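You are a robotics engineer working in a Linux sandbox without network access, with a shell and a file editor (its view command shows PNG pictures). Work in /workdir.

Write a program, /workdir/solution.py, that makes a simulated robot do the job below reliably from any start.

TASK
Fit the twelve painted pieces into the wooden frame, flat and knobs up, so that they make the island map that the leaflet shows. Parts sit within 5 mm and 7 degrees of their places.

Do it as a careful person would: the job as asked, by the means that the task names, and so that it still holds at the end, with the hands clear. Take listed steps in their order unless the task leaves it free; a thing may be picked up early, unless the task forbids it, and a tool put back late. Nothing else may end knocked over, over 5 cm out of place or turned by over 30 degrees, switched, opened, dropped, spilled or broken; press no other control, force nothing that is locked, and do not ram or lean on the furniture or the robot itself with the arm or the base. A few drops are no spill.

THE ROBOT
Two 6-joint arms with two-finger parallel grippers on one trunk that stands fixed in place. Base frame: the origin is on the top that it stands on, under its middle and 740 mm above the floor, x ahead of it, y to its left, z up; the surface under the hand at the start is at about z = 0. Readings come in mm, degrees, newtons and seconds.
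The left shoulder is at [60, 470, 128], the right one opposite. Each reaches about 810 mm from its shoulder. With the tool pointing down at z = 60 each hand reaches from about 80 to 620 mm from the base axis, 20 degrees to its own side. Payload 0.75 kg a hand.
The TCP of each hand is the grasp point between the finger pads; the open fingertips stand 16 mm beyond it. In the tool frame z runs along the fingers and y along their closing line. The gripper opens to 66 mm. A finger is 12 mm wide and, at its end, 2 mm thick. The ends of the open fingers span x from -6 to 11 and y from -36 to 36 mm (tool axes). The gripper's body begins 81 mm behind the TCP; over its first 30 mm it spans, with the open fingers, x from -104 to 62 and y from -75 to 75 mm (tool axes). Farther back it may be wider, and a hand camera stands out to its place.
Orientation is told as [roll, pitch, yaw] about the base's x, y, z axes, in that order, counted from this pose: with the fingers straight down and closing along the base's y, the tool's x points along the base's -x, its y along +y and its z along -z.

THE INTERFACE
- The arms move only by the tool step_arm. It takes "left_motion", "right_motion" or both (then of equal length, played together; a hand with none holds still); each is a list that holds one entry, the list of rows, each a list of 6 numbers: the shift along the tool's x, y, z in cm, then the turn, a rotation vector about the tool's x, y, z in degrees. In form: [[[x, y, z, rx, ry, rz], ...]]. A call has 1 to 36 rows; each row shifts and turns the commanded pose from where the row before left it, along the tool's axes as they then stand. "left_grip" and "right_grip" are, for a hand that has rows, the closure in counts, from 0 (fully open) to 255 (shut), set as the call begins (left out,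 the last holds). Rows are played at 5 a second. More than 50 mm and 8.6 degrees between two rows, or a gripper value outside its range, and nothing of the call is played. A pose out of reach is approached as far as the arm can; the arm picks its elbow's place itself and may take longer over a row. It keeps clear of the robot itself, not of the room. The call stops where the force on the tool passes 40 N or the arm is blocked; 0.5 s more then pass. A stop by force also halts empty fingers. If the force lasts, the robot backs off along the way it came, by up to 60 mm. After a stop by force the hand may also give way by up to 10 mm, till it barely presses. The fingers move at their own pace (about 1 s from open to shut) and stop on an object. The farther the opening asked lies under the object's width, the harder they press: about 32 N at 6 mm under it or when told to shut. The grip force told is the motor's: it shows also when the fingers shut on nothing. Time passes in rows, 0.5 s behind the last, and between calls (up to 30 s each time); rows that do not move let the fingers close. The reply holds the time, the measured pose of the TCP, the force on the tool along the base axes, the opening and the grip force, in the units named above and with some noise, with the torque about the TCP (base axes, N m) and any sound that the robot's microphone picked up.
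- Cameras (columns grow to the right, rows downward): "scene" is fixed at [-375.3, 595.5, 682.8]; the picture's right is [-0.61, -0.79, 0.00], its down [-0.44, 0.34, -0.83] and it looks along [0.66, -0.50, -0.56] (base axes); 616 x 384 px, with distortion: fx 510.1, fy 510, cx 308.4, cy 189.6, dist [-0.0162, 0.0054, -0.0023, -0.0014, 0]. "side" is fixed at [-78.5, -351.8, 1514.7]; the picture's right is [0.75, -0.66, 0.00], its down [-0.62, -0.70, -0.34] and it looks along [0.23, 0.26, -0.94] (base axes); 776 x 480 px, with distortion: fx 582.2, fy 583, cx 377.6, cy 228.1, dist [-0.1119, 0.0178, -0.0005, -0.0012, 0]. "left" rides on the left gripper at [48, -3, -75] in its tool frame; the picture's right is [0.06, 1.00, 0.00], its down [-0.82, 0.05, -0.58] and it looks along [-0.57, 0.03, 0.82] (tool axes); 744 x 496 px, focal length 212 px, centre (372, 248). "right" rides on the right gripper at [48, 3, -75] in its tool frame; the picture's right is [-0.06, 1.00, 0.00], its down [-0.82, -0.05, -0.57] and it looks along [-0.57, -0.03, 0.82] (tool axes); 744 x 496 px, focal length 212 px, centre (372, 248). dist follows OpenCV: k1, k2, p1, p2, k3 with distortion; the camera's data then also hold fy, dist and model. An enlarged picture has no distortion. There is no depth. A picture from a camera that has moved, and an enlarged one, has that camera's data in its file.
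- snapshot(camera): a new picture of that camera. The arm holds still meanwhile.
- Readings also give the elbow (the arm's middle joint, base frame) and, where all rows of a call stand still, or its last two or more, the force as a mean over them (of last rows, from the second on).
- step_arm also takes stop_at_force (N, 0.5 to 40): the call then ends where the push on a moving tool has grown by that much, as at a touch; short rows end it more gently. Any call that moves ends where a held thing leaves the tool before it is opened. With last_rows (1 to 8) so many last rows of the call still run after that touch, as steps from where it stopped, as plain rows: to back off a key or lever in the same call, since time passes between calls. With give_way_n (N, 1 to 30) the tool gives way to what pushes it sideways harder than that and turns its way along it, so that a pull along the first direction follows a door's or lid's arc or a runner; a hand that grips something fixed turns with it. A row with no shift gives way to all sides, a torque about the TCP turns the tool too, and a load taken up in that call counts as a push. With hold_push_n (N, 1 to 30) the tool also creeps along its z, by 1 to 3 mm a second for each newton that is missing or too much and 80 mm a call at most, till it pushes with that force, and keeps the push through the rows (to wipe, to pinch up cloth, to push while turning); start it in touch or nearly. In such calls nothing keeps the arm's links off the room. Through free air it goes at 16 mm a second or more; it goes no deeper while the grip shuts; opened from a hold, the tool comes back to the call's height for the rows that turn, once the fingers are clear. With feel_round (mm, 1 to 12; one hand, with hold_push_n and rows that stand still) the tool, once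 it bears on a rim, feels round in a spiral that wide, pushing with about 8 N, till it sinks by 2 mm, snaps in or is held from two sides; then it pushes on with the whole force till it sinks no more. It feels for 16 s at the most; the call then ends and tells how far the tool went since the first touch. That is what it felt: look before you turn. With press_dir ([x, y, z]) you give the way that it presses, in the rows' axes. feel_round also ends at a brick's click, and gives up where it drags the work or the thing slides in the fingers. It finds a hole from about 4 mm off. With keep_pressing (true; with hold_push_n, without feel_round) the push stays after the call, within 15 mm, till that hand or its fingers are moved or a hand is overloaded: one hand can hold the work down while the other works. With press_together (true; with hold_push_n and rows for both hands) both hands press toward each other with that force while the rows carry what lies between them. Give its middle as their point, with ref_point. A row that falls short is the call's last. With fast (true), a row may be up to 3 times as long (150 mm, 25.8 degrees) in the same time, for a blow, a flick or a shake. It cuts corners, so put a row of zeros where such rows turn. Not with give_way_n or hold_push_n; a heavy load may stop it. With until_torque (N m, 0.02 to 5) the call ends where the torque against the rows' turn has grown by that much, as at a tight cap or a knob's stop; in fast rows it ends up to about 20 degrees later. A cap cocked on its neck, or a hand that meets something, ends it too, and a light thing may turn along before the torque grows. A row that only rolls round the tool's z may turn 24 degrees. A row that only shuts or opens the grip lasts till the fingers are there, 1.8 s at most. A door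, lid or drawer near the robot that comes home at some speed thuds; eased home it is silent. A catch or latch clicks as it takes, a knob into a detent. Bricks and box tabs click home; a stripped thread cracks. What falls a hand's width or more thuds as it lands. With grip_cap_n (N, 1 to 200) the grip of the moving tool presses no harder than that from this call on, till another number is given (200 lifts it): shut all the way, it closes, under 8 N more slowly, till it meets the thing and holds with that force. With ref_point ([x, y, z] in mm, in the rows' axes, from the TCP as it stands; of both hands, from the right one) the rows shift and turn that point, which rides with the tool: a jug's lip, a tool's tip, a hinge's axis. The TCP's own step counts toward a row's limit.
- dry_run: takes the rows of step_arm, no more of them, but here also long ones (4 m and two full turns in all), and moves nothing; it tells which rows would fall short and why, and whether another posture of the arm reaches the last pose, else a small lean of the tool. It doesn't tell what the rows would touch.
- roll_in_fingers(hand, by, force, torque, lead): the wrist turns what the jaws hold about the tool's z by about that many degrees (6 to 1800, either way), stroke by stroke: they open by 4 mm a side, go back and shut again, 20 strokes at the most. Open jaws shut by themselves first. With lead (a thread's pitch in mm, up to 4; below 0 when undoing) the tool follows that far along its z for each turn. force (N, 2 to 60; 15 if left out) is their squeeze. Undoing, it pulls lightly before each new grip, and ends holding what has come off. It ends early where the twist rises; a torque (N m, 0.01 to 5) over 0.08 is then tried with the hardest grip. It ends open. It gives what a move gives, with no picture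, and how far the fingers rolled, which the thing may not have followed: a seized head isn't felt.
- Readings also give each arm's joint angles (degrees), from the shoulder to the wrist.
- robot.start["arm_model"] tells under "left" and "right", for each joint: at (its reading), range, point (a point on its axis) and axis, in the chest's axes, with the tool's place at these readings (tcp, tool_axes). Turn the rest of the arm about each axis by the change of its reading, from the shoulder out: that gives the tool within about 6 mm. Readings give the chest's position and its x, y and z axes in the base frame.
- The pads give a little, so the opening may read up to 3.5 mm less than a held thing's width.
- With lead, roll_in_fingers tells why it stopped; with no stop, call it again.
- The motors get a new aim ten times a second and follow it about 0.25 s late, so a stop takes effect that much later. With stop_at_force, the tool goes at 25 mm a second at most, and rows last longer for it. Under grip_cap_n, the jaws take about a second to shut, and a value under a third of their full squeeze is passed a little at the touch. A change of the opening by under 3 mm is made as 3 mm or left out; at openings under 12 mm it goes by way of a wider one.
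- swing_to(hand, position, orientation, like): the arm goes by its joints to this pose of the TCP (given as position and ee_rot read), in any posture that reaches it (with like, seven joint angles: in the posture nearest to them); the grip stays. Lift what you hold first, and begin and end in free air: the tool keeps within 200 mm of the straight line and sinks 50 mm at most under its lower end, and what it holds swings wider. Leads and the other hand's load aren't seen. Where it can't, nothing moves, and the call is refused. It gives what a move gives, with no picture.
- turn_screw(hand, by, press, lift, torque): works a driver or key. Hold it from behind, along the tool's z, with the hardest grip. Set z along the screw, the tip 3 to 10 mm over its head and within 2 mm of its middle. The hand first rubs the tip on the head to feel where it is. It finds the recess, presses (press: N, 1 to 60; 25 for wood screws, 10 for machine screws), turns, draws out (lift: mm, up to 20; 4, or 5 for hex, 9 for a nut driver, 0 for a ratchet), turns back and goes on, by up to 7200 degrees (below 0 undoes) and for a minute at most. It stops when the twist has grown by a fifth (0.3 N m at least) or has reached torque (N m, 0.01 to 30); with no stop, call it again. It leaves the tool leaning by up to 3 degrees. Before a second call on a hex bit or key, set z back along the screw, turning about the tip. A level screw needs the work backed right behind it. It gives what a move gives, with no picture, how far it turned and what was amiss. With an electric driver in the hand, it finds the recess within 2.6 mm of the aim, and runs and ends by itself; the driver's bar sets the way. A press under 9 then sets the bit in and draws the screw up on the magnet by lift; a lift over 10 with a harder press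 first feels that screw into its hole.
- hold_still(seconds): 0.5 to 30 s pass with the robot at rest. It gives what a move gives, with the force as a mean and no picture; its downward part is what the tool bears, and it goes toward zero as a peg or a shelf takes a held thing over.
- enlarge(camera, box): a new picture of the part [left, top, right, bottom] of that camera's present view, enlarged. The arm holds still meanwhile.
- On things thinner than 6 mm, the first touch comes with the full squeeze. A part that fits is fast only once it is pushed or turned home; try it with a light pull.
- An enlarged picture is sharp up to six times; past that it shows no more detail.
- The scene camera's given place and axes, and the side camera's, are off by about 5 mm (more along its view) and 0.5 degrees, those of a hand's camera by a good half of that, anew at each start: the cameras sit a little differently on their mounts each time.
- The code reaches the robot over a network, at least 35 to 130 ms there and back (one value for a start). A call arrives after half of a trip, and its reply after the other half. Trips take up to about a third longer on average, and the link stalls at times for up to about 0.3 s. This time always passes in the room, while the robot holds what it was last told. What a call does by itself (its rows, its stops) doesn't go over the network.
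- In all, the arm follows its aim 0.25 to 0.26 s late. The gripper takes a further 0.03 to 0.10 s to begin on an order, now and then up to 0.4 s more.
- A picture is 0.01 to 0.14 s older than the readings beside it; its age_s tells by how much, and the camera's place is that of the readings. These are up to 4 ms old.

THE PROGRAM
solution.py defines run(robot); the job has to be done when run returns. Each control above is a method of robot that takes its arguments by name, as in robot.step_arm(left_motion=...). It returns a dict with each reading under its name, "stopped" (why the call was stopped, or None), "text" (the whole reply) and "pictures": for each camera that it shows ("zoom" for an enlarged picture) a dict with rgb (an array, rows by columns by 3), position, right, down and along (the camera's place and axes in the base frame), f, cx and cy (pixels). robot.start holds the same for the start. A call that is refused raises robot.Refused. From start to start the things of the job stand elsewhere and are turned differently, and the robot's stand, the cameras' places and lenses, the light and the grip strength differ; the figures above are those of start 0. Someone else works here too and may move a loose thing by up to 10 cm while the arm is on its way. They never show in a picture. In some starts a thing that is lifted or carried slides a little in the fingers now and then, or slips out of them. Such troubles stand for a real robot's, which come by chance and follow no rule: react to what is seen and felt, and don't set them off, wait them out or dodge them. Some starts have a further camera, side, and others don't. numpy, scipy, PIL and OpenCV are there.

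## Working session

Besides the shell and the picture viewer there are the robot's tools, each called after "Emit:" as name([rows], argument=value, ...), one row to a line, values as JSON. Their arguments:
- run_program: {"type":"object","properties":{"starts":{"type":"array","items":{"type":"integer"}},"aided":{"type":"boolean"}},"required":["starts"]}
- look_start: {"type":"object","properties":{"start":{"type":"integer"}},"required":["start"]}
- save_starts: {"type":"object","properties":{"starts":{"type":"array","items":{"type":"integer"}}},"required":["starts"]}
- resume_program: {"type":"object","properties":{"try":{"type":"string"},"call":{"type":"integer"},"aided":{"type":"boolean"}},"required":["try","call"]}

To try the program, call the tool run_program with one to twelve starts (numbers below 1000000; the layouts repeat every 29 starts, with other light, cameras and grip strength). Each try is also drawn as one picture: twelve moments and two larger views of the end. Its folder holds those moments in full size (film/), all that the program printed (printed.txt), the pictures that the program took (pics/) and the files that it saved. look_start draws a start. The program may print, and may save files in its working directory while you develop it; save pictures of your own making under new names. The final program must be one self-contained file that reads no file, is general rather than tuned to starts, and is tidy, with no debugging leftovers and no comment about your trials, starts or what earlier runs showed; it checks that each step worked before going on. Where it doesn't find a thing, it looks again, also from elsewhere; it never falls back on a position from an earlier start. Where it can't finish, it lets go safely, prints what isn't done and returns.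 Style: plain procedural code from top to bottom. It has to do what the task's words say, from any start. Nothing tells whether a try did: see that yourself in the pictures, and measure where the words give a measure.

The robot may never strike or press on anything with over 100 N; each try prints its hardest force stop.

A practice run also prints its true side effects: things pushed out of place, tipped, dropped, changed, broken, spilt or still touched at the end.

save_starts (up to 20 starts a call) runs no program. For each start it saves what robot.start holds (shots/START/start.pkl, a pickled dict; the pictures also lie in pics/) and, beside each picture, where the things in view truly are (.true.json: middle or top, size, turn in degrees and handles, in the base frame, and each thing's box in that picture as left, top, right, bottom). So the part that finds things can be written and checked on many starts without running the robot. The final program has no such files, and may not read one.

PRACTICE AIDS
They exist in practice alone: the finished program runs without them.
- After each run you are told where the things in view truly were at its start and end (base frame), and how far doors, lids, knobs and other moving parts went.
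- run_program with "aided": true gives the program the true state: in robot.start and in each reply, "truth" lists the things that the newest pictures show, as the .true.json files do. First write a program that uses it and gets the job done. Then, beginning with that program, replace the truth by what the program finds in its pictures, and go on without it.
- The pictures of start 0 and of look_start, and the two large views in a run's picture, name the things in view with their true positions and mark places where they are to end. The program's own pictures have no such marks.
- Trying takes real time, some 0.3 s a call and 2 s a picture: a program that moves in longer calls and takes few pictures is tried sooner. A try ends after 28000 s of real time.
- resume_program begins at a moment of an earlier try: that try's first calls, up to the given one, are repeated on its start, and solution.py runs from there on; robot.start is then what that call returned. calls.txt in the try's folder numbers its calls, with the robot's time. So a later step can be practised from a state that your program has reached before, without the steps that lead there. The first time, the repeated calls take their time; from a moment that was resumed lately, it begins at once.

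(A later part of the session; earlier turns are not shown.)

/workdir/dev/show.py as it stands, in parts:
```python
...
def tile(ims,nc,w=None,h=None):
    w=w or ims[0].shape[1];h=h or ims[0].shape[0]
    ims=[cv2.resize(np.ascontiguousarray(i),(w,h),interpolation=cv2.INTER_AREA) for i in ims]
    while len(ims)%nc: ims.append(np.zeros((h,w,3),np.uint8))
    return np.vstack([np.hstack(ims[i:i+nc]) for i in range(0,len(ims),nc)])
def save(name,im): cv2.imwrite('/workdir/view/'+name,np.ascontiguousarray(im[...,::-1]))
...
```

View /workdir/start0/pics/000_scene.png

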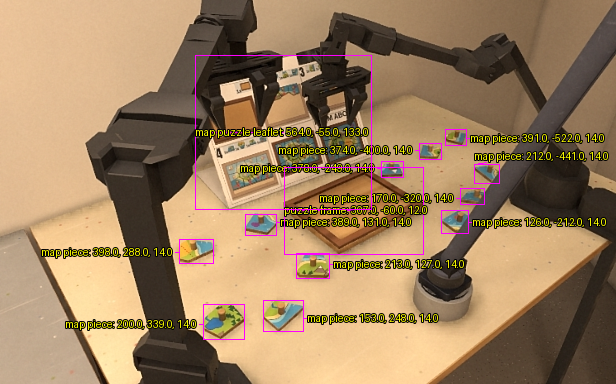

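View /workdir/view/leaf.png

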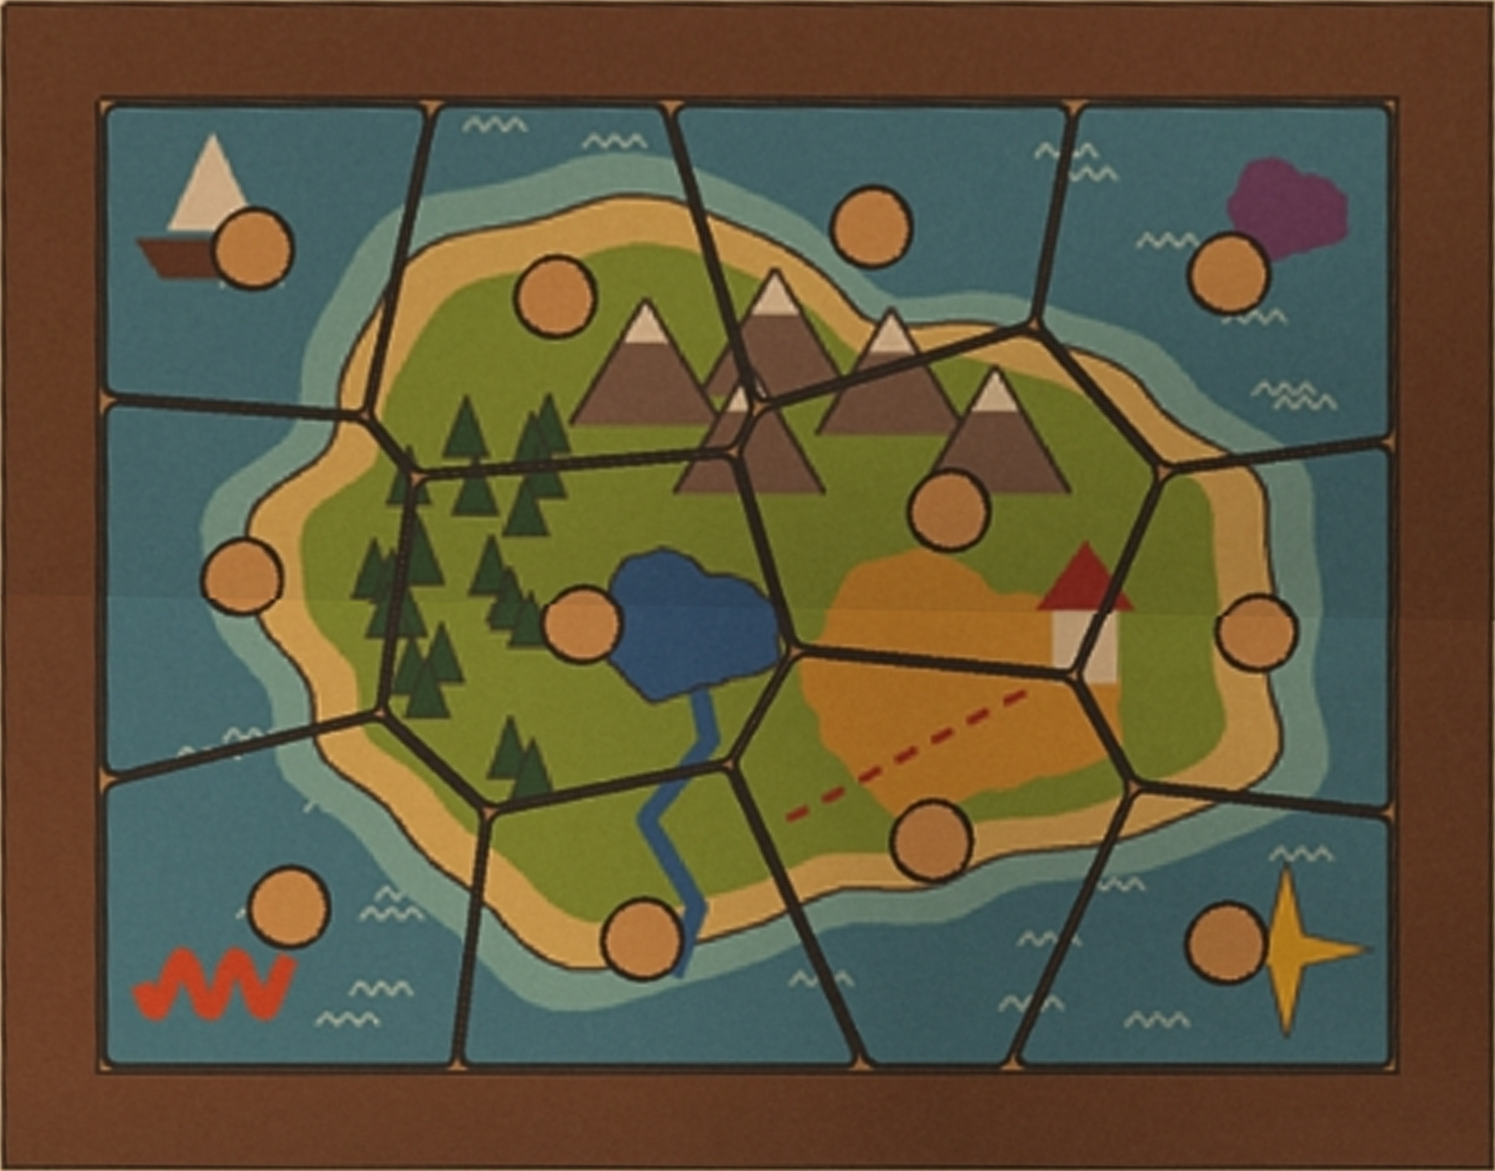

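```bash
cd /workdir && cat dev/ba2.py dev/ba3.py; cat solution.py | tail -40; ls runs/006_start0/pics | head -80; python3 -c "
import pickle
s=pickle.load(open('shots/0/start.pkl','rb'))
print(s.keys());print(s['arm_model'])
for k,p in s['pictures'].items(): print(k,{a:b for a,b in p.items() if a!='rgb'})
"
```

```text
import sys;sys.path.insert(0,'dev')
from show import *
from vis0 import *
import geo,json
from scipy.signal import fftconvolve
from scipy.ndimage import map_coordinates
np.set_printoptions(linewidth=200,suppress=True,precision=2)
TR=[t for t in json.load(open('shots/0/pics/000_side.true.json'))['things'] if t['name']=='map piece']
L=[l for l in pickle.load(open('runs/007_start0/log.pkl','rb')) if l['tag'][:2]=='ps']+[l for l in pickle.load(open('runs/006_start0/log.pkl','rb')) if l['tag'][:2]=='pz']
def colsearch(rgb,u,n,t,sc,reach):
    def samp(d): 
        q=(u+n*d).astype(np.float32);return cv2.remap(cv2.GaussianBlur(rgb,(0,0),1),q[:,None,0],q[:,None,1],cv2.INTER_LINEAR)[:,0]
    D=max(3,.8*sc)
    w=samp(-D)-samp(D);w/=np.linalg.norm(w,axis=1)[:,None]+1e-6
    o=np.arange(-reach-3,reach+3.01,.5);prof=0
    for s in(-1,0,1):
        q=(u[:,None]+o[None,:,None]*n[:,None]+s*t[:,None]).astype(np.float32)
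        prof=prof+(cv2.remap(rgb,q[...,0],q[...,1],cv2.INTER_LINEAR)*w[:,None]).sum(2)/3
    g=-gaussian_filter1d(prof,2,axis=1,order=1,mode='nearest')*5
    k=g[:,6:-6].argmax(1)+6;i=np.arange(len(u));a,b,c=g[i,k-1],g[i,k],g[i,k+1]
    d=o[k]+.25*(a-c)/np.minimum(a-2*b+c,-1e-9)
    return u+n*d[:,None],np.where((b>=a)&(b>=c),b,0)
obs=[];ims=[]
for l in L:
    i=int(l['tag'][2:]);pic=l['pic'];rgb=pic['rgb'].astype(np.float32)
    poly=geo.cell(i,.4);Q=geo.cell(i,2);bb=(Q.max(0)+Q.min(0))/2
    W=planar(*TR[i]['centre'][:2],TR[i]['yaw'])@planar(*-bb,0)
    T=inv(campose(pic))@W
    wb=np.median(rgb.reshape(-1,3),0);k=wb[1]/wb[0]
    ch=rgb[...,1]-k*rgb[...,0]
    m=(np.abs(np.log((rgb+9)/(rgb[...,1:2]+9))-np.log((wb+9)/(wb[1]+9))).sum(2)>.2).astype(np.float32)
    u=px(pic,app(T,np.c_[poly,np.full(len(poly),8)]));z=app(T,[*bb,8])[2];sc=pic['f']/z;side=l['tag'][1]=='s'
    tm=np.zeros(m.shape,np.float32);cv2.fillConvexPoly(tm,u.round().astype(np.int32),1)
    cc=fftconvolve(cv2.GaussianBlur(m,(0,0),3),tm[::-1,::-1],'same')
    yy,xx=np.indices(cc.shape);cc[np.hypot(xx-m.shape[1]//2,yy-m.shape[0]//2)>20*sc]=0
    y,x=np.unravel_index(cc.argmax(),cc.shape)
    sh=np.array([x-m.shape[1]//2,y-m.shape[0]//2])
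    T=planar(*(sh*z/pic['f']),0)@T
    P,N,I=edge_pts(poly,8,.7,2.5)
    for it,reach in enumerate((6,4,2,1,.7,.6)):
        u,n,t=img_normals(pic,T,P,N)
        q,s=search(ch,u,n,t,max(reach*sc,2),1.0)
        ok=s>18
        if it>3:
            c=inv(T)[:3,3];wall=8*((c-P)*N).sum(1)/c[2]
            q2,s2=colsearch(rgb,u,n,t,sc,max(reach*sc,2));use=~ok&(s2>25)&((wall<0)|(wall>2))
            q[use]=q2[use];ok|=use
        C=planar(*bb,0,8)
        def f(x):
            TT=T@C@delta(x)@inv(C);u,n,t=img_normals(pic,TT,P[ok],N[ok])
            return np.r_[((u-q[ok])*n).sum(1)/sc, x[3:5]*(10 if side else reach**2*.03),x[2]*(10 if side else 0)]
        r=least_squares(f,np.zeros(6),loss='cauchy',f_scale=max(.2,reach/6))
        T=T@C@delta(r.x)@inv(C)
    e=r.fun[:-3]
    print(l['tag'],l['cam'],ok.sum(),len(P),np.median(np.abs(e)).round(3),end=' | ')
    good=np.abs(e)<.6
    if good.sum()>150: obs.append(dict(i=i,cam=l['cam'],pic={k:v for k,v in pic.items() if k!='rgb'},T=T,q=q[ok][good],I=I[ok][good],W=W,bb=bb))
pickle.dump(obs,open('dev/obs1.pkl','wb'))
import sys;sys.path.insert(0,'dev')
from show import *
from vis0 import *
import geo
np.set_printoptions(linewidth=200,suppress=True,precision=2)
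obs=pickle.load(open('dev/obs1.pkl','rb'));S0=geo.S.copy()
obs=[o for o in obs if o['cam']!='scene' or len(sys.argv)>1]
fix=[o for o in obs if o['cam'] in('side','scene')];hand=[o for o in obs if o['cam'] not in('side','scene')]
def res(x,det=False):
    geo.S=S0+x[:24].reshape(12,2);ins=.4+x[24];zt=8+x[25]
    polys=[geo.cell(i,ins) for i in range(12)]
    cams={'side':x[26:32],'scene':x[32:38]};pp=x[38:74].reshape(12,3);hp=x[74:].reshape(-1,6)
    out=[]
    for k,o in enumerate(fix+hand):
        C=planar(*o['bb'],0,8)
        if k<len(fix): T=inv(campose(o['pic'])@delta(cams[o['cam']]))@o['W']@C@planar(*pp[o['i']])@inv(C)
        else: T=o['T']@C@delta(hp[k-len(fix)])@inv(C)
        A=inv(T);d=np.c_[(o['q']-[o['pic']['cx']-.5,o['pic']['cy']-.5])/o['pic']['f'],np.ones(len(o['q']))]@A[:3,:3].T
        p=A[:2,3]+d[:,:2]*((zt-A[2,3])/d[:,2])[:,None]
        P=polys[o['i']];t=np.roll(P,-1,0)-P;t/=np.linalg.norm(t,axis=1)[:,None];n=np.c_[t[:,1],-t[:,0]]
        e=((p-P[o['I']])*n[o['I']]).sum(1);out.append(e)
    if det:return out
    return np.concatenate(out+[x[:24]*.2,x[25:26]*.1,pp.ravel()*.3,x[26:38]*[.01,.01,.01,.1,.1,.1,.01,.01,.01,.1,.1,.1]])
x=np.zeros(74+6*len(hand))
for fs in(5,.3,.08):
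    r=least_squares(res,x,loss='soft_l1',f_scale=fs,max_nfev=25,diff_step=None);x=r.x
print('dS',x[:24]);print('inset',.4+x[24],'z',8+x[25],x[26:38]);print(x[38:74].reshape(12,3).T)
for o,e in zip(fix+hand,res(x,True)):print(o['i'],o['cam'],np.array([np.median(e[o['I']==k]) for k in set(o['I'])]),np.median(np.abs(e)).round(3))
print(geo.S.round(2).tolist());np.save('dev/seeds2.npy',geo.S)
T=[(54,52),(64,61),(66,50),(59,60),(51,63),(68,59),(70,58),(52,62),(64,58),(66,50),(66,69),(63,46)]
for i in range(12):print(T[i],[np.ptp(geo.cell(i,.4+x[24]+r),axis=0)+2*r for r in(1.5,2)])
        q+=d*min(1,10/np.abs(d).max()) if np.abs(d).max()>0 else 0
        if np.abs(d).max()<1e-5:break
    return q
def qread(r,h): return np.array(r[h+'_joint angles'])[JI]
def boxat(pic,P,half):
    u=proj(pic,P); w=half*pic['f']/((np.array(P)-pic['position'])@pic['along'])
    w=max(w,41.4)
    return [u[0]-1.5*w,u[1]-w,u[0]+1.5*w,u[1]+w]
def clipbox(b):
    b=np.array(b);b[[0,2]]+=max(0,-b[0])-max(0,b[2]-744);b[[1,3]]+=max(0,-b[1])-max(0,b[3]-496);return np.clip(b,0,[744,496,744,496])
def qest(m,r,h):
    q0=qread(r,h);p,R=read_pose(r,h);p0,R0_,J=fk(m,q0)
    e=np.r_[p-p0,Rot.from_matrix(R@R0_.T).as_rotvec(degrees=True)]
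    w=np.array([1/.07]*3+[1/.05]*3)
    return q0+np.linalg.lstsq(np.r_[J*w[:,None],np.eye(6)/.04],np.r_[e*w,np.zeros(6)],rcond=None)[0]
def run(robot):
    a=Arm(robot,'right'); b=Arm(robot,'left')
    b.go([250,550,200])
    h=a;m=robot.start['arm_model'][h.h]
    h.go([300,-250,120],ori(0),extra=1)
    for cam in('side','scene'):
        s=robot.start['pictures'][cam]
        u=proj(s,[310,-250,230]);w=np.array(s['rgb'].shape[1::-1])/7
        h.shot('grip',[*(u-w),*(u+w)],cam=cam)
    h.shot('tips',[280,160,466,284])
    h.go([300,-100,90],ori(20),extra=1)
    rng=np.random.default_rng(0)
    c=ik(m,h.p,h.R,qread(h.r,h.h))
    def send(c,extra=0):
        p,R,_=fk(m,c);h.go(p,R,quiet=True,extra=extra);q=qest(m,h.r,h.h);LOG.append(dict(tag='s',c=c.copy(),q=q,t=h.r['time']));return q
    q=send(c)
    # single-joint moves of random size, from a relaxed or loaded state
    for trial in range(4):
        h.go([rng.uniform(280,400),rng.uniform(-140,-60),75],ori(rng.uniform(-40,100)),extra=1,quiet=True)
        c=ik(m,h.p,h.R,qread(h.r,h.h));q=send(c);c0=c.copy()
        for k in range(60):
            c=c0+rng.uniform(-1,1,6)*[.7,1.6,1.2,0,0,1.2]*(rng.random(6)<1)*(c0*0+1) if k%2==0 else c+rng.uniform(-1,1,6)*[.3,.6,.5,0,0,.5]
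            q=send(c)
    LOG.append(dict(tag='model',m=robot.start['arm_model']))
    dump()
000_left.json
000_left.png
000_right.json
000_right.png
000_scene.json
000_scene.png
000_side.json
000_side.png
003_right.json
003_right.png
006_right.json
006_right.png
008_right.json
008_right.png
009_zoom.json
009_zoom.png
010_zoom.json
010_zoom.png
011_zoom.json
011_zoom.png
018_right.json
018_right.png
019_zoom.json
019_zoom.png
022_zoom.json
022_zoom.png
027_left.json
027_left.png
028_zoom.json
028_zoom.png
030_zoom.json
030_zoom.png
035_right.json
035_right.png
036_zoom.json
036_zoom.png
038_zoom.json
038_zoom.png
043_left.json
043_left.png
044_zoom.json
044_zoom.png
046_zoom.json
046_zoom.png
051_right.json
051_right.png
052_zoom.json
052_zoom.png
054_zoom.json
054_zoom.png
059_left.json
059_left.png
060_zoom.json
060_zoom.png
062_zoom.json
062_zoom.png
067_left.json
067_left.png
068_zoom.json
068_zoom.png
070_zoom.json
070_zoom.png
075_right.json
075_right.png
076_zoom.json
076_zoom.png
078_zoom.json
078_zoom.png
083_right.json
083_right.png
084_zoom.json
084_zoom.png
086_zoom.json
086_zoom.png
091_left.json
091_left.png
092_zoom.json
092_zoom.png
094_zoom.json
094_zoom.png
dict_keys(['stopped', 'text', 'time', 'left_position', 'left_ee_rot', 'left_force', 'left_moment', 'left_finger_gap', 'left_finger_force', 'left_joint angles', 'left_elbow', 'right_position', 'right_ee_rot', 'right_force', 'right_moment', 'right_finger_gap', 'right_finger_force', 'right_joint angles', 'right_elbow', 'chest position', 'chest axes', 'pictures', 'arm_model'])
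{'left': {'at': [49.03, -1.75, 0.0, 74.57, 0.07, 108.04, 48.8], 'range': [[-175.0, 175.0], [-104.0, 70.0], [0.0, 0.0], [2.0, 178.0], [-175.0, 175.0], [-105.0, 126.0], [-175.0, 175.0]], 'point': [[60.0, 470.0, -48.0], [60.0, 470.0, 0.0], [60.0, 470.0, 0.0], [93.0, 432.0, 301.7], [218.3, 287.7, 360.8], [281.0, 215.6, 390.3], [279.8, 216.7, 285.6]], 'axis': [[0.0, 0.0, -1.0], [0.755, 0.6557, 0.0], [0.0, 0.0, 0.0], [0.755, 0.6557, 0.0], [-0.6265, 0.7214, -0.2952], [0.7552, 0.6554, -0.0011], [0.0108, -0.0107, 0.9999]], 'slides': [False, False, False, False, False, False, False], 'tcp': [278.9, 217.7, 190.6], 'tool_axes': [[-0.9999, 0.0034, 0.01], [0.0035, 0.9999, 0.0106], [-0.01, 0.0107, -0.9999]]}, 'right': {'at': [55.82, 38.68, 0.0, 34.38, 0.06, 108.0, 55.64], 'range': [[-175.0, 175.0], [-104.0, 70.0], [0.0, 0.0], [2.0, 178.0], [-175.0, 175.0], [-105.0, 126.0], [-175.0, 175.0]], 'point': [[60.0, -470.0, -48.0], [60.0, -470.0, 0.0], [60.0, -470.0, 0.0], [191.5, -276.4, 197.0], [298.9, -118.1, 255.2], [352.7, -39.0, 284.4], [351.5, -40.6, 179.6]], 'axis': [[0.0, 0.0, 1.0], [-0.8273, 0.5618, 0.0], [0.0, 0.0, 0.0], [-0.8273, 0.5618, 0.0], [0.5374, 0.7914, 0.2912], [-0.8275, 0.5615, 0.001], [-0.0113, -0.0149, -0.9998]], 'slides': [False, False, False, False, False, False, False], 'tcp': [350.5, -42.0, 84.7], 'tool_axes': [[-0.9999, -0.0026, 0.0105], [-0.0028, 0.9999, -0.0149], [-0.0105, -0.0149, -0.9998]]}}
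scene {'position': array([-375.3,  595.5,  682.8]), 'right': array([-0.6068, -0.7949,  0.    ]), 'down': array([-0.4449,  0.3396, -0.8287]), 'along': array([ 0.6587, -0.5029, -0.5597]), 'f': 510.1, 'cx': 308.4, 'cy': 189.6, 'fy': 510.0, 'dist': array([-0.0162,  0.0054, -0.0023, -0.0014,  0.    ]), 'model': 'radial', 'age_s': 0.113}
right {'position': array([303.5, -38.6, 288.5]), 'right': array([ 0.0586,  0.9981, -0.0152]), 'down': array([ 0.8225, -0.0396,  0.5674]), 'along': array([ 0.5657, -0.0458, -0.8234]), 'f': 212.2, 'cx': 372.0, 'cy': 248.0, 'age_s': 0.096}
left {'position': array([232. , 214.7, 394. ]), 'right': array([-0.0548,  0.9985,  0.0114]), 'down': array([0.8222, 0.0387, 0.5679]), 'along': array([ 0.5666,  0.0404, -0.823 ]), 'f': 212.2, 'cx': 372.0, 'cy': 248.0, 'age_s': 0.094}
side {'position': array([ -78.5, -351.8, 1514.7]), 'right': array([ 0.7491, -0.6625,  0.    ]), 'down': array([-0.6221, -0.7034, -0.3438]), 'along': array([ 0.2278,  0.2575, -0.939 ]), 'f': 582.2, 'cx': 377.6, 'cy': 228.1, 'fy': 583.0, 'dist': array([-0.1119,  0.0178, -0.0005, -0.0012,  0.    ]), 'model': 'radial', 'age_s': 0.117}
```

```bash
cd /workdir && python3 -c "
import sys;sys.path.insert(0,'dev')
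from show import *
L=pickle.load(open('runs/006_start0/log.pkl','rb'))
print([(i,l['tag'],l['cam']) for i,l in enumerate(L) if 'tag' in l])
ims=[l['pic']['rgb'] for l in L if 'tag' in l]
save('z.jpg',tile(ims[:20],4,465,310))
"
```

```text
[(0, 'leaf', 'right'), (1, 'leaf', 'right'), (2, 'leaf', 'right'), (3, 'leafz', 'right'), (4, 'leafz', 'right'), (5, 'leafz', 'right'), (6, 'p0', 'right'), (7, 'pz0', 'right'), (8, 'pz0', 'right'), (9, 'p1', 'left'), (10, 'pz1', 'left'), (11, 'pz1', 'left'), (12, 'p2', 'right'), (13, 'pz2', 'right'), (14, 'pz2', 'right'), (15, 'p3', 'left'), (16, 'pz3', 'left'), (17, 'pz3', 'left'), (18, 'p4', 'right'), (19, 'pz4', 'right'), (20, 'pz4', 'right'), (21, 'p5', 'left'), (22, 'pz5', 'left'), (23, 'pz5', 'left'), (24, 'p6', 'left'), (25, 'pz6', 'left'), (26, 'pz6', 'left'), (27, 'p7', 'right'), (28, 'pz7', 'right'), (29, 'pz7', 'right'), (30, 'p8', 'right'), (31, 'pz8', 'right'), (32, 'pz8', 'right'), (33, 'p9', 'left'), (34, 'pz9', 'left'), (35, 'pz9', 'left'), (36, 'p10', 'left'), (37, 'pz10', 'left'), (38, 'pz10', 'left'), (39, 'p11', 'right'), (40, 'pz11', 'right'), (41, 'pz11', 'right'), (42, 'ps0', 'side'), (43, 'ps1', 'side'), (44, 'ps2', 'side'), (45, 'ps3', 'side'), (46, 'ps4', 'side'), (47, 'ps5', 'side'), (48, 'ps6', 'side'), (49, 'ps7', 'side'), (50, 'ps8', 'side'), (51, 'ps9', 'side'), (52, 'ps10', 'side'), (53, 'ps11', 'side'), (54, 'fs', 'side')]
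```

View /workdir/view/z.jpg

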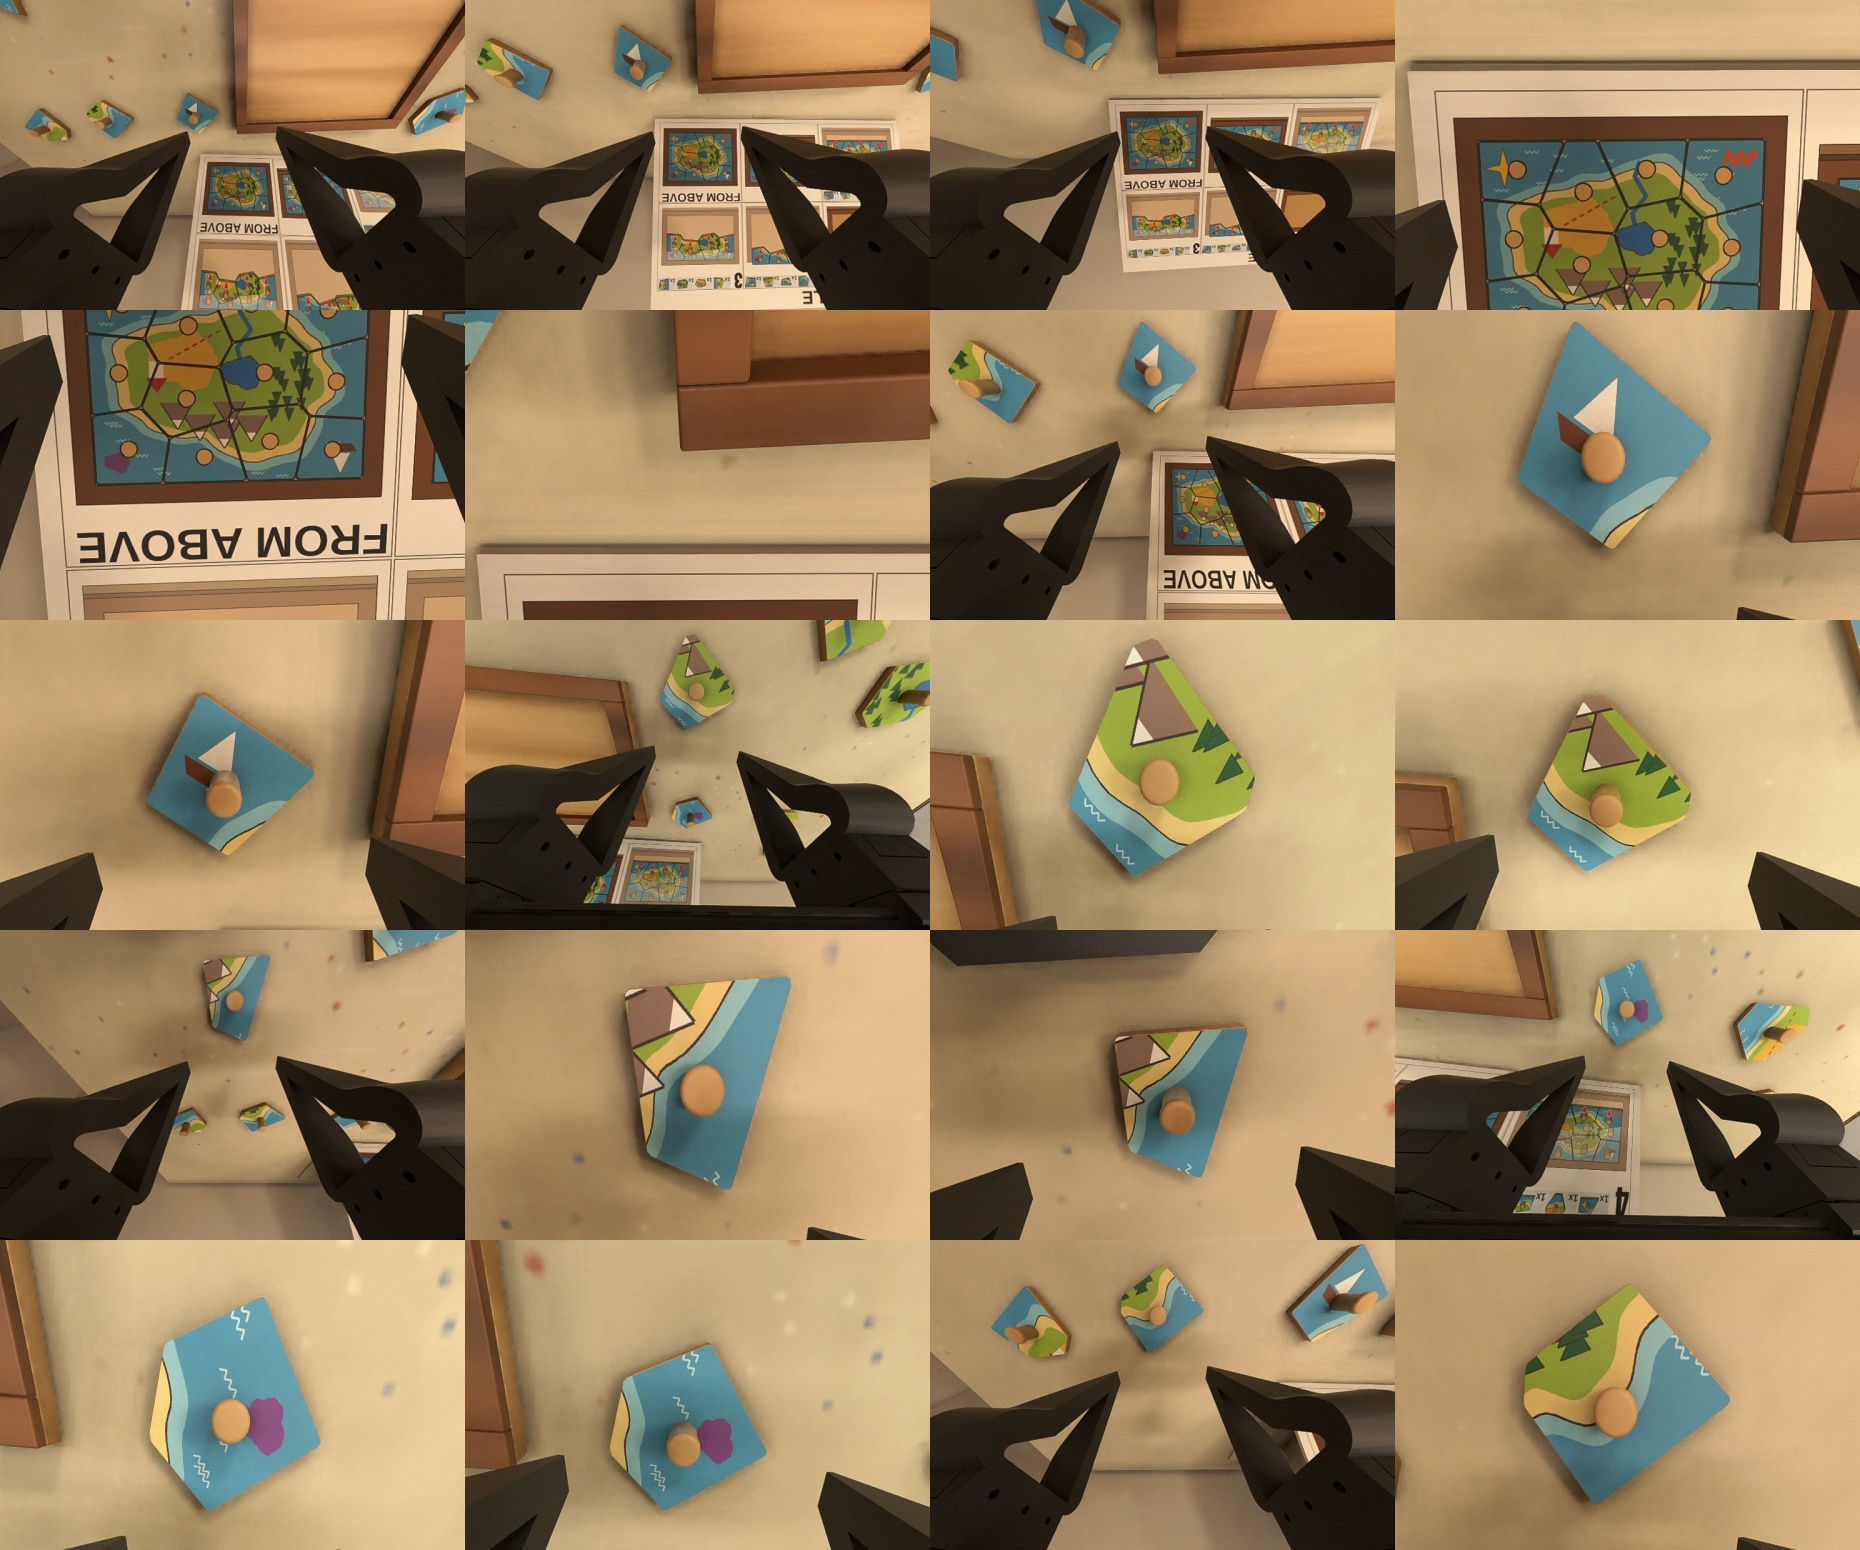

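```bash
cd /workdir && cat dev/leaf.py; python3 -c "
import pickle,json,numpy as np,glob
for s in range(29):
    d=pickle.load(open(f'shots/{s}/start.pkl','rb'))
    th={}
    for f in glob.glob(f'shots/{s}/pics/*.true.json'):
        for t in json.load(open(f))['things']: th[t['name']]=t
    l=th['map puzzle leaflet'];fr=th['puzzle frame']
    print(s,np.round(d['left_position']),np.round(d['right_position']),np.round(d['right_ee_rot']),'F',fr['centre'][:2],'L',l['centre'],l['size'],l['yaw'],np.round(d['pictures']['scene']['position']),'side' in d['pictures'])
print(th.keys());print(l)
"
```

```text
import sys;sys.path.insert(0,'dev')
from show import *
L=pickle.load(open('runs/006_start0/log.pkl','rb'))
A,B=L[3]['pic'],L[4]['pic']
print([(p['f'],p['cx'],p['cy'],p['rgb'].shape) for p in (A,B)])
dy=A['cy']-B['cy']
H=int(round(dy))+496
print(dy)
big=np.zeros((H,744,3),np.uint8)
big[:496]=A['rgb']
Bs=cv2.warpAffine(B['rgb'],np.array([[1,0,0],[0,1,dy]]),(744,H))
m=int((dy+496)/2)
big[m:]=Bs[m:]
big=big[::-1,::-1].copy()
g=big[...,1].astype(np.float32)
from scipy.ndimage import map_coordinates as mc
def fitline(a,b,Lr=8):
    a=np.array(a,float);b=np.array(b,float);t=(b-a)/np.linalg.norm(b-a);n=np.array([-t[1],t[0]])
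    pts=[]
    for s in np.linspace(.05,.95,100):
        p=a+(b-a)*s;o=np.arange(-Lr,Lr,.25);q=p+o[:,None]*n
        v=mc(g,[q[:,1],q[:,0]],order=3);d=np.abs(np.gradient(v));k=d.argmax();w=d[max(0,k-6):k+7]
        pts.append(p+n*(o[max(0,k-6):k+7]@w/w.sum()))
    pts=np.array(pts);c=pts.mean(0);u,s,vt=np.linalg.svd(pts-c);print(s[1]/10)
    return np.r_[vt[1],-vt[1]@c]
save('big.png',big)
ys,xs=np.nonzero(g<0)
C=[(134,198),(622,184),(650,586),(116,589)]
ls=[fitline(C[i],C[(i+1)%4]) for i in range(4)]
cs=[np.cross(ls[i-1],ls[i]) for i in range(4)];cs=np.array([c[:2]/c[2] for c in cs]);print(cs)
S=6
dst=np.array([[0,0],[249,0],[249,195],[0,195]])*S
Hm=cv2.getPerspectiveTransform(cs.astype(np.float32),dst.astype(np.float32))
out=cv2.warpPerspective(big,Hm,(249*S+1,195*S+1),flags=cv2.INTER_CUBIC)
save('leaf.png',out)
0 [279. 218. 318.] [351. -42. 213.] [-1.  1.  0.] F [307.0, -60.0] L [564.0, -55.0, 133.0] [420.0, 193.0, 265.0] -94.0 [-375.  596.  683.] True
1 [307. 175. 246.] [ 338. -101.  214.] [-1.  1.  0.] F [357.0, -60.0] L [602.0, -55.0, 133.0] [420.0, 193.0, 265.0] -93.0 [-189. -846. 1328.] True
2 [330. 256. 284.] [289.   3. 213.] [-1.  0.  0.] F [307.0, -10.0] L [579.0, -42.0, 133.0] [420.0, 193.0, 265.0] -89.0 [ 498.  600. 1030.] True
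3 [358. 215. 214.] [ 338. -100.  214.] [-1.  1.  0.] F [357.0, -60.0] L [584.0, -50.0, 133.0] [420.0, 193.0, 265.0] -90.0 [  590. -1120.  1053.] True
4 [369. 194. 215.] [346. -68. 213.] [-1.  1.  0.] F [357.0, -10.0] L [623.0, 4.0, 133.0] [420.0, 193.0, 265.0] -92.0 [-83. 710. 778.] True
5 [314. 277. 337.] [ 396. -469.  204.] [-0.  1.  0.] F [257.0, -10.0] L [507.0, -38.0, 133.0] [420.0, 193.0, 265.0] -85.0 [-160. -484. 1001.] True
6 [413. 299. 215.] [285. -45. 264.] [-1.  1.  0.] F [357.0, -10.0] L [598.0, -5.0, 133.0] [420.0, 193.0, 265.0] -88.0 [ 44. 800. 810.] True
7 [332. 116. 214.] [ 329. -127.  236.] [-1.  1.  0.] F [357.0, -60.0] L [621.0, -54.0, 133.0] [420.0, 193.0, 265.0] -93.0 [ 455. -939.  693.] True
8 [272. 226. 320.] [346. -68. 213.] [-1.  1.  0.] F [357.0, -10.0] L [602.0, -36.0, 133.0] [420.0, 193.0, 265.0] -84.0 [-109. -731. 1299.] True
9 [373. 186. 214.] [ 338. -101.  214.] [-1.  0.  0.] F [357.0, -60.0] L [601.0, -95.0, 133.0] [420.0, 193.0, 265.0] -95.0 [ 414. -858.  754.] True
10 [296. 194. 272.] [281. -67. 245.] [-1.  0.  0.] F [357.0, -10.0] L [622.0, -31.0, 133.0] [420.0, 193.0, 265.0] -89.0 [514. 579. 909.] True
11 [410. 337. 249.] [351. -40. 213.] [-1.  1.  0.] F [307.0, -60.0] L [569.0, -63.0, 133.0] [420.0, 193.0, 265.0] -89.0 [-326.  433.  803.] TrueTraceback (most recent call last):
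  File "<string>", line 8, in <module>
    l=th['map puzzle leaflet'];fr=th['puzzle frame']
      ~~^^^^^^^^^^^^^^^^^^^^^^
KeyError: 'map puzzle leaflet'
```

```bash
cd /workdir && python3 -c "
import sys;sys.path.insert(0,'dev')
from show import *
ims=[]
for s in (0,1,2,3,4,5):
    d=pickle.load(open(f'shots/{s}/start.pkl','rb'))
    ims.append(d['pictures']['scene']['rgb'])
for s in range(29):
    d=pickle.load(open(f'shots/{s}/start.pkl','rb'))
    if 'side' in d['pictures'] and len(ims)<12: ims.append(d['pictures']['side']['rgb']);print(s)
save('z.jpg',tile(ims,3,616,384))
"
```

```text
0
1
2
3
4
5
```

View /workdir/view/z.jpg

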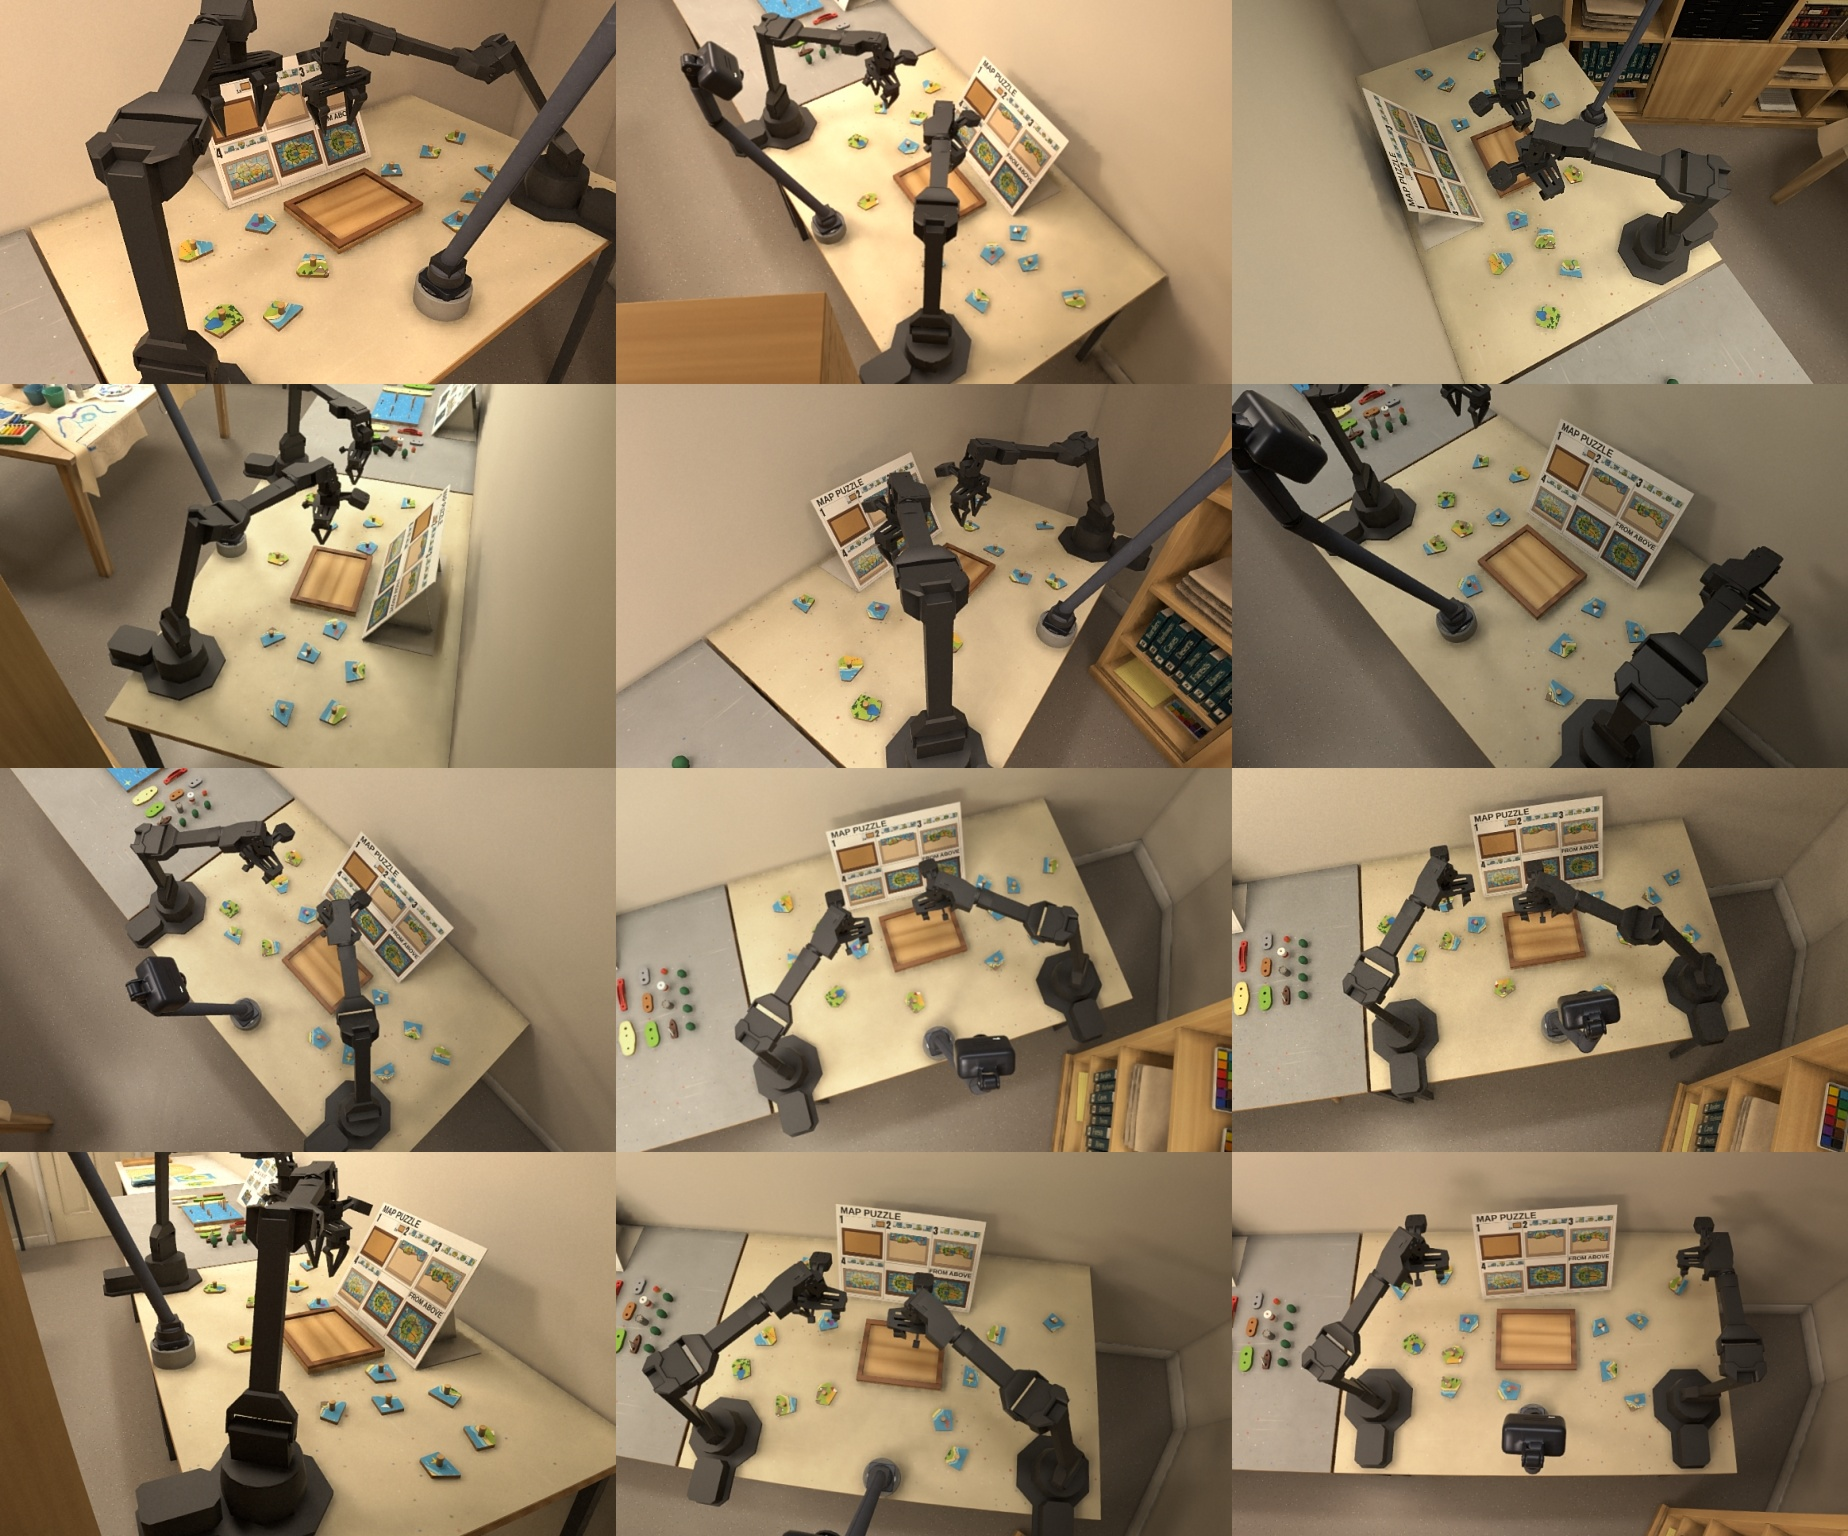

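```bash
cd /workdir && cat > dev/truth.py <<'E'
import pickle,json,numpy as np,glob
def start(s): return pickle.load(open(f'/workdir/shots/{s}/start.pkl','rb'))
SIZES=[(54,52),(64,61),(66,50),(59,60),(51,63),(68,59),(70,58),(52,62),(64,58),(66,50),(66,69),(63,46)]
def things(s):
    out={};pcs={}
    for f in sorted(glob.glob(f'/workdir/shots/{s}/pics/*.true.json')):
        T=json.load(open(f))['things'];last=-1
        for t in T:
            if t['name']=='map piece':
                c=[i for i in range(last+1,12) if tuple(round(v) for v in t['size'][:2])==SIZES[i]]
                if c:
                    last=c[0]
                    n=sum(x['name']=='map piece' for x in T)
                    if last not in pcs or n==12: pcs[last]=t
            else: out[t['name']]=t
    return out,pcs
def fproj(pic,P):
    d=P-pic['position'];z=d@pic['along'];x=d@pic['right']/z;y=d@pic['down']/z
    if 'dist' in pic:
        k1,k2,p1,p2,k3=pic['dist'];r=x*x+y*y;g=1+k1*r+k2*r*r
        x,y=x*g+2*p1*x*y+p2*(r+2*x*x),y*g+p1*(r+2*y*y)+2*p2*x*y
    return np.stack([pic['cx']+pic['f']*x-.5,pic['cy']+pic.get('fy',pic['f'])*y-.5],-1)
E
python3 -c "
import sys;sys.path.insert(0,'dev')
from show import *
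from truth import *
ims=[]
for s in range(29):
    d=start(s);th,pc=things(s);l=th.get('map puzzle leaflet');fr=th['puzzle frame']
    print(s,np.round(d['left_position']),np.round(d['right_position']),'F',fr['centre'][:2],'L',l and (l['centre'][:2],l['yaw']),len(pc),max(t['centre'][0] for t in pc.values()))
    if s in(0,1,2,5,13,14,15,16,17):
        pic=d['pictures'].get('side',d['pictures']['scene'])
        X,Y=np.meshgrid(np.arange(900,-200,-2.5),np.arange(800,-800,-2.5),indexing='ij')
        u=fproj(pic,np.stack([X,Y,0*X],-1)).astype(np.float32)
        im=cv2.remap(pic['rgb'],u[...,0],u[...,1],cv2.INTER_LINEAR)
        for x in range(-100,900,100): cv2.line(im,(0,int((900-x)/2.5)),(640,int((900-x)/2.5)),(255,0,0));cv2.putText(im,str(x),(0,int((900-x)/2.5)),0,.4,(0,0,255))
        for y in range(-700,800,100): cv2.line(im,(int((800-y)/2.5),0),(int((800-y)/2.5),10),(255,0,0))
        cv2.putText(im,str(s),(300,30),0,1,(0,0,255));ims.append(im)
save('z.jpg',tile(ims,3))
"
```

```text
0 [279. 218. 318.] [351. -42. 213.] F [307.0, -60.0] L ([564.0, -55.0], -94.0) 12 505.0
1 [307. 175. 246.] [ 338. -101.  214.] F [357.0, -60.0] L ([602.0, -55.0], -93.0) 12 601.0
2 [330. 256. 284.] [289.   3. 213.] F [307.0, -10.0] L ([579.0, -42.0], -89.0) 12 485.0
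3 [358. 215. 214.] [ 338. -100.  214.] F [357.0, -60.0] L ([584.0, -50.0], -90.0) 12 523.0
4 [369. 194. 215.] [346. -68. 213.] F [357.0, -10.0] L ([623.0, 4.0], -92.0) 12 628.0
5 [314. 277. 337.] [ 396. -469.  204.] F [257.0, -10.0] L ([507.0, -38.0], -85.0) 12 483.0
6 [413. 299. 215.] [285. -45. 264.] F [357.0, -10.0] L ([598.0, -5.0], -88.0) 12 545.0
7 [332. 116. 214.] [ 329. -127.  236.] F [357.0, -60.0] L ([621.0, -54.0], -93.0) 12 611.0
8 [272. 226. 320.] [346. -68. 213.] F [357.0, -10.0] L ([602.0, -36.0], -84.0) 12 532.0
9 [373. 186. 214.] [ 338. -101.  214.] F [357.0, -60.0] L ([601.0, -95.0], -95.0) 12 544.0
10 [296. 194. 272.] [281. -67. 245.] F [357.0, -10.0] L ([622.0, -31.0], -89.0) 12 597.0
11 [410. 337. 249.] [351. -40. 213.] F [307.0, -60.0] L ([569.0, -63.0], -89.0) 12 496.0Traceback (most recent call last):
  File "<string>", line 7, in <module>
    d=start(s);th,pc=things(s);l=th.get('map puzzle leaflet');fr=th['puzzle frame']
                                                                 ~~^^^^^^^^^^^^^^^^
KeyError: 'puzzle frame'
```

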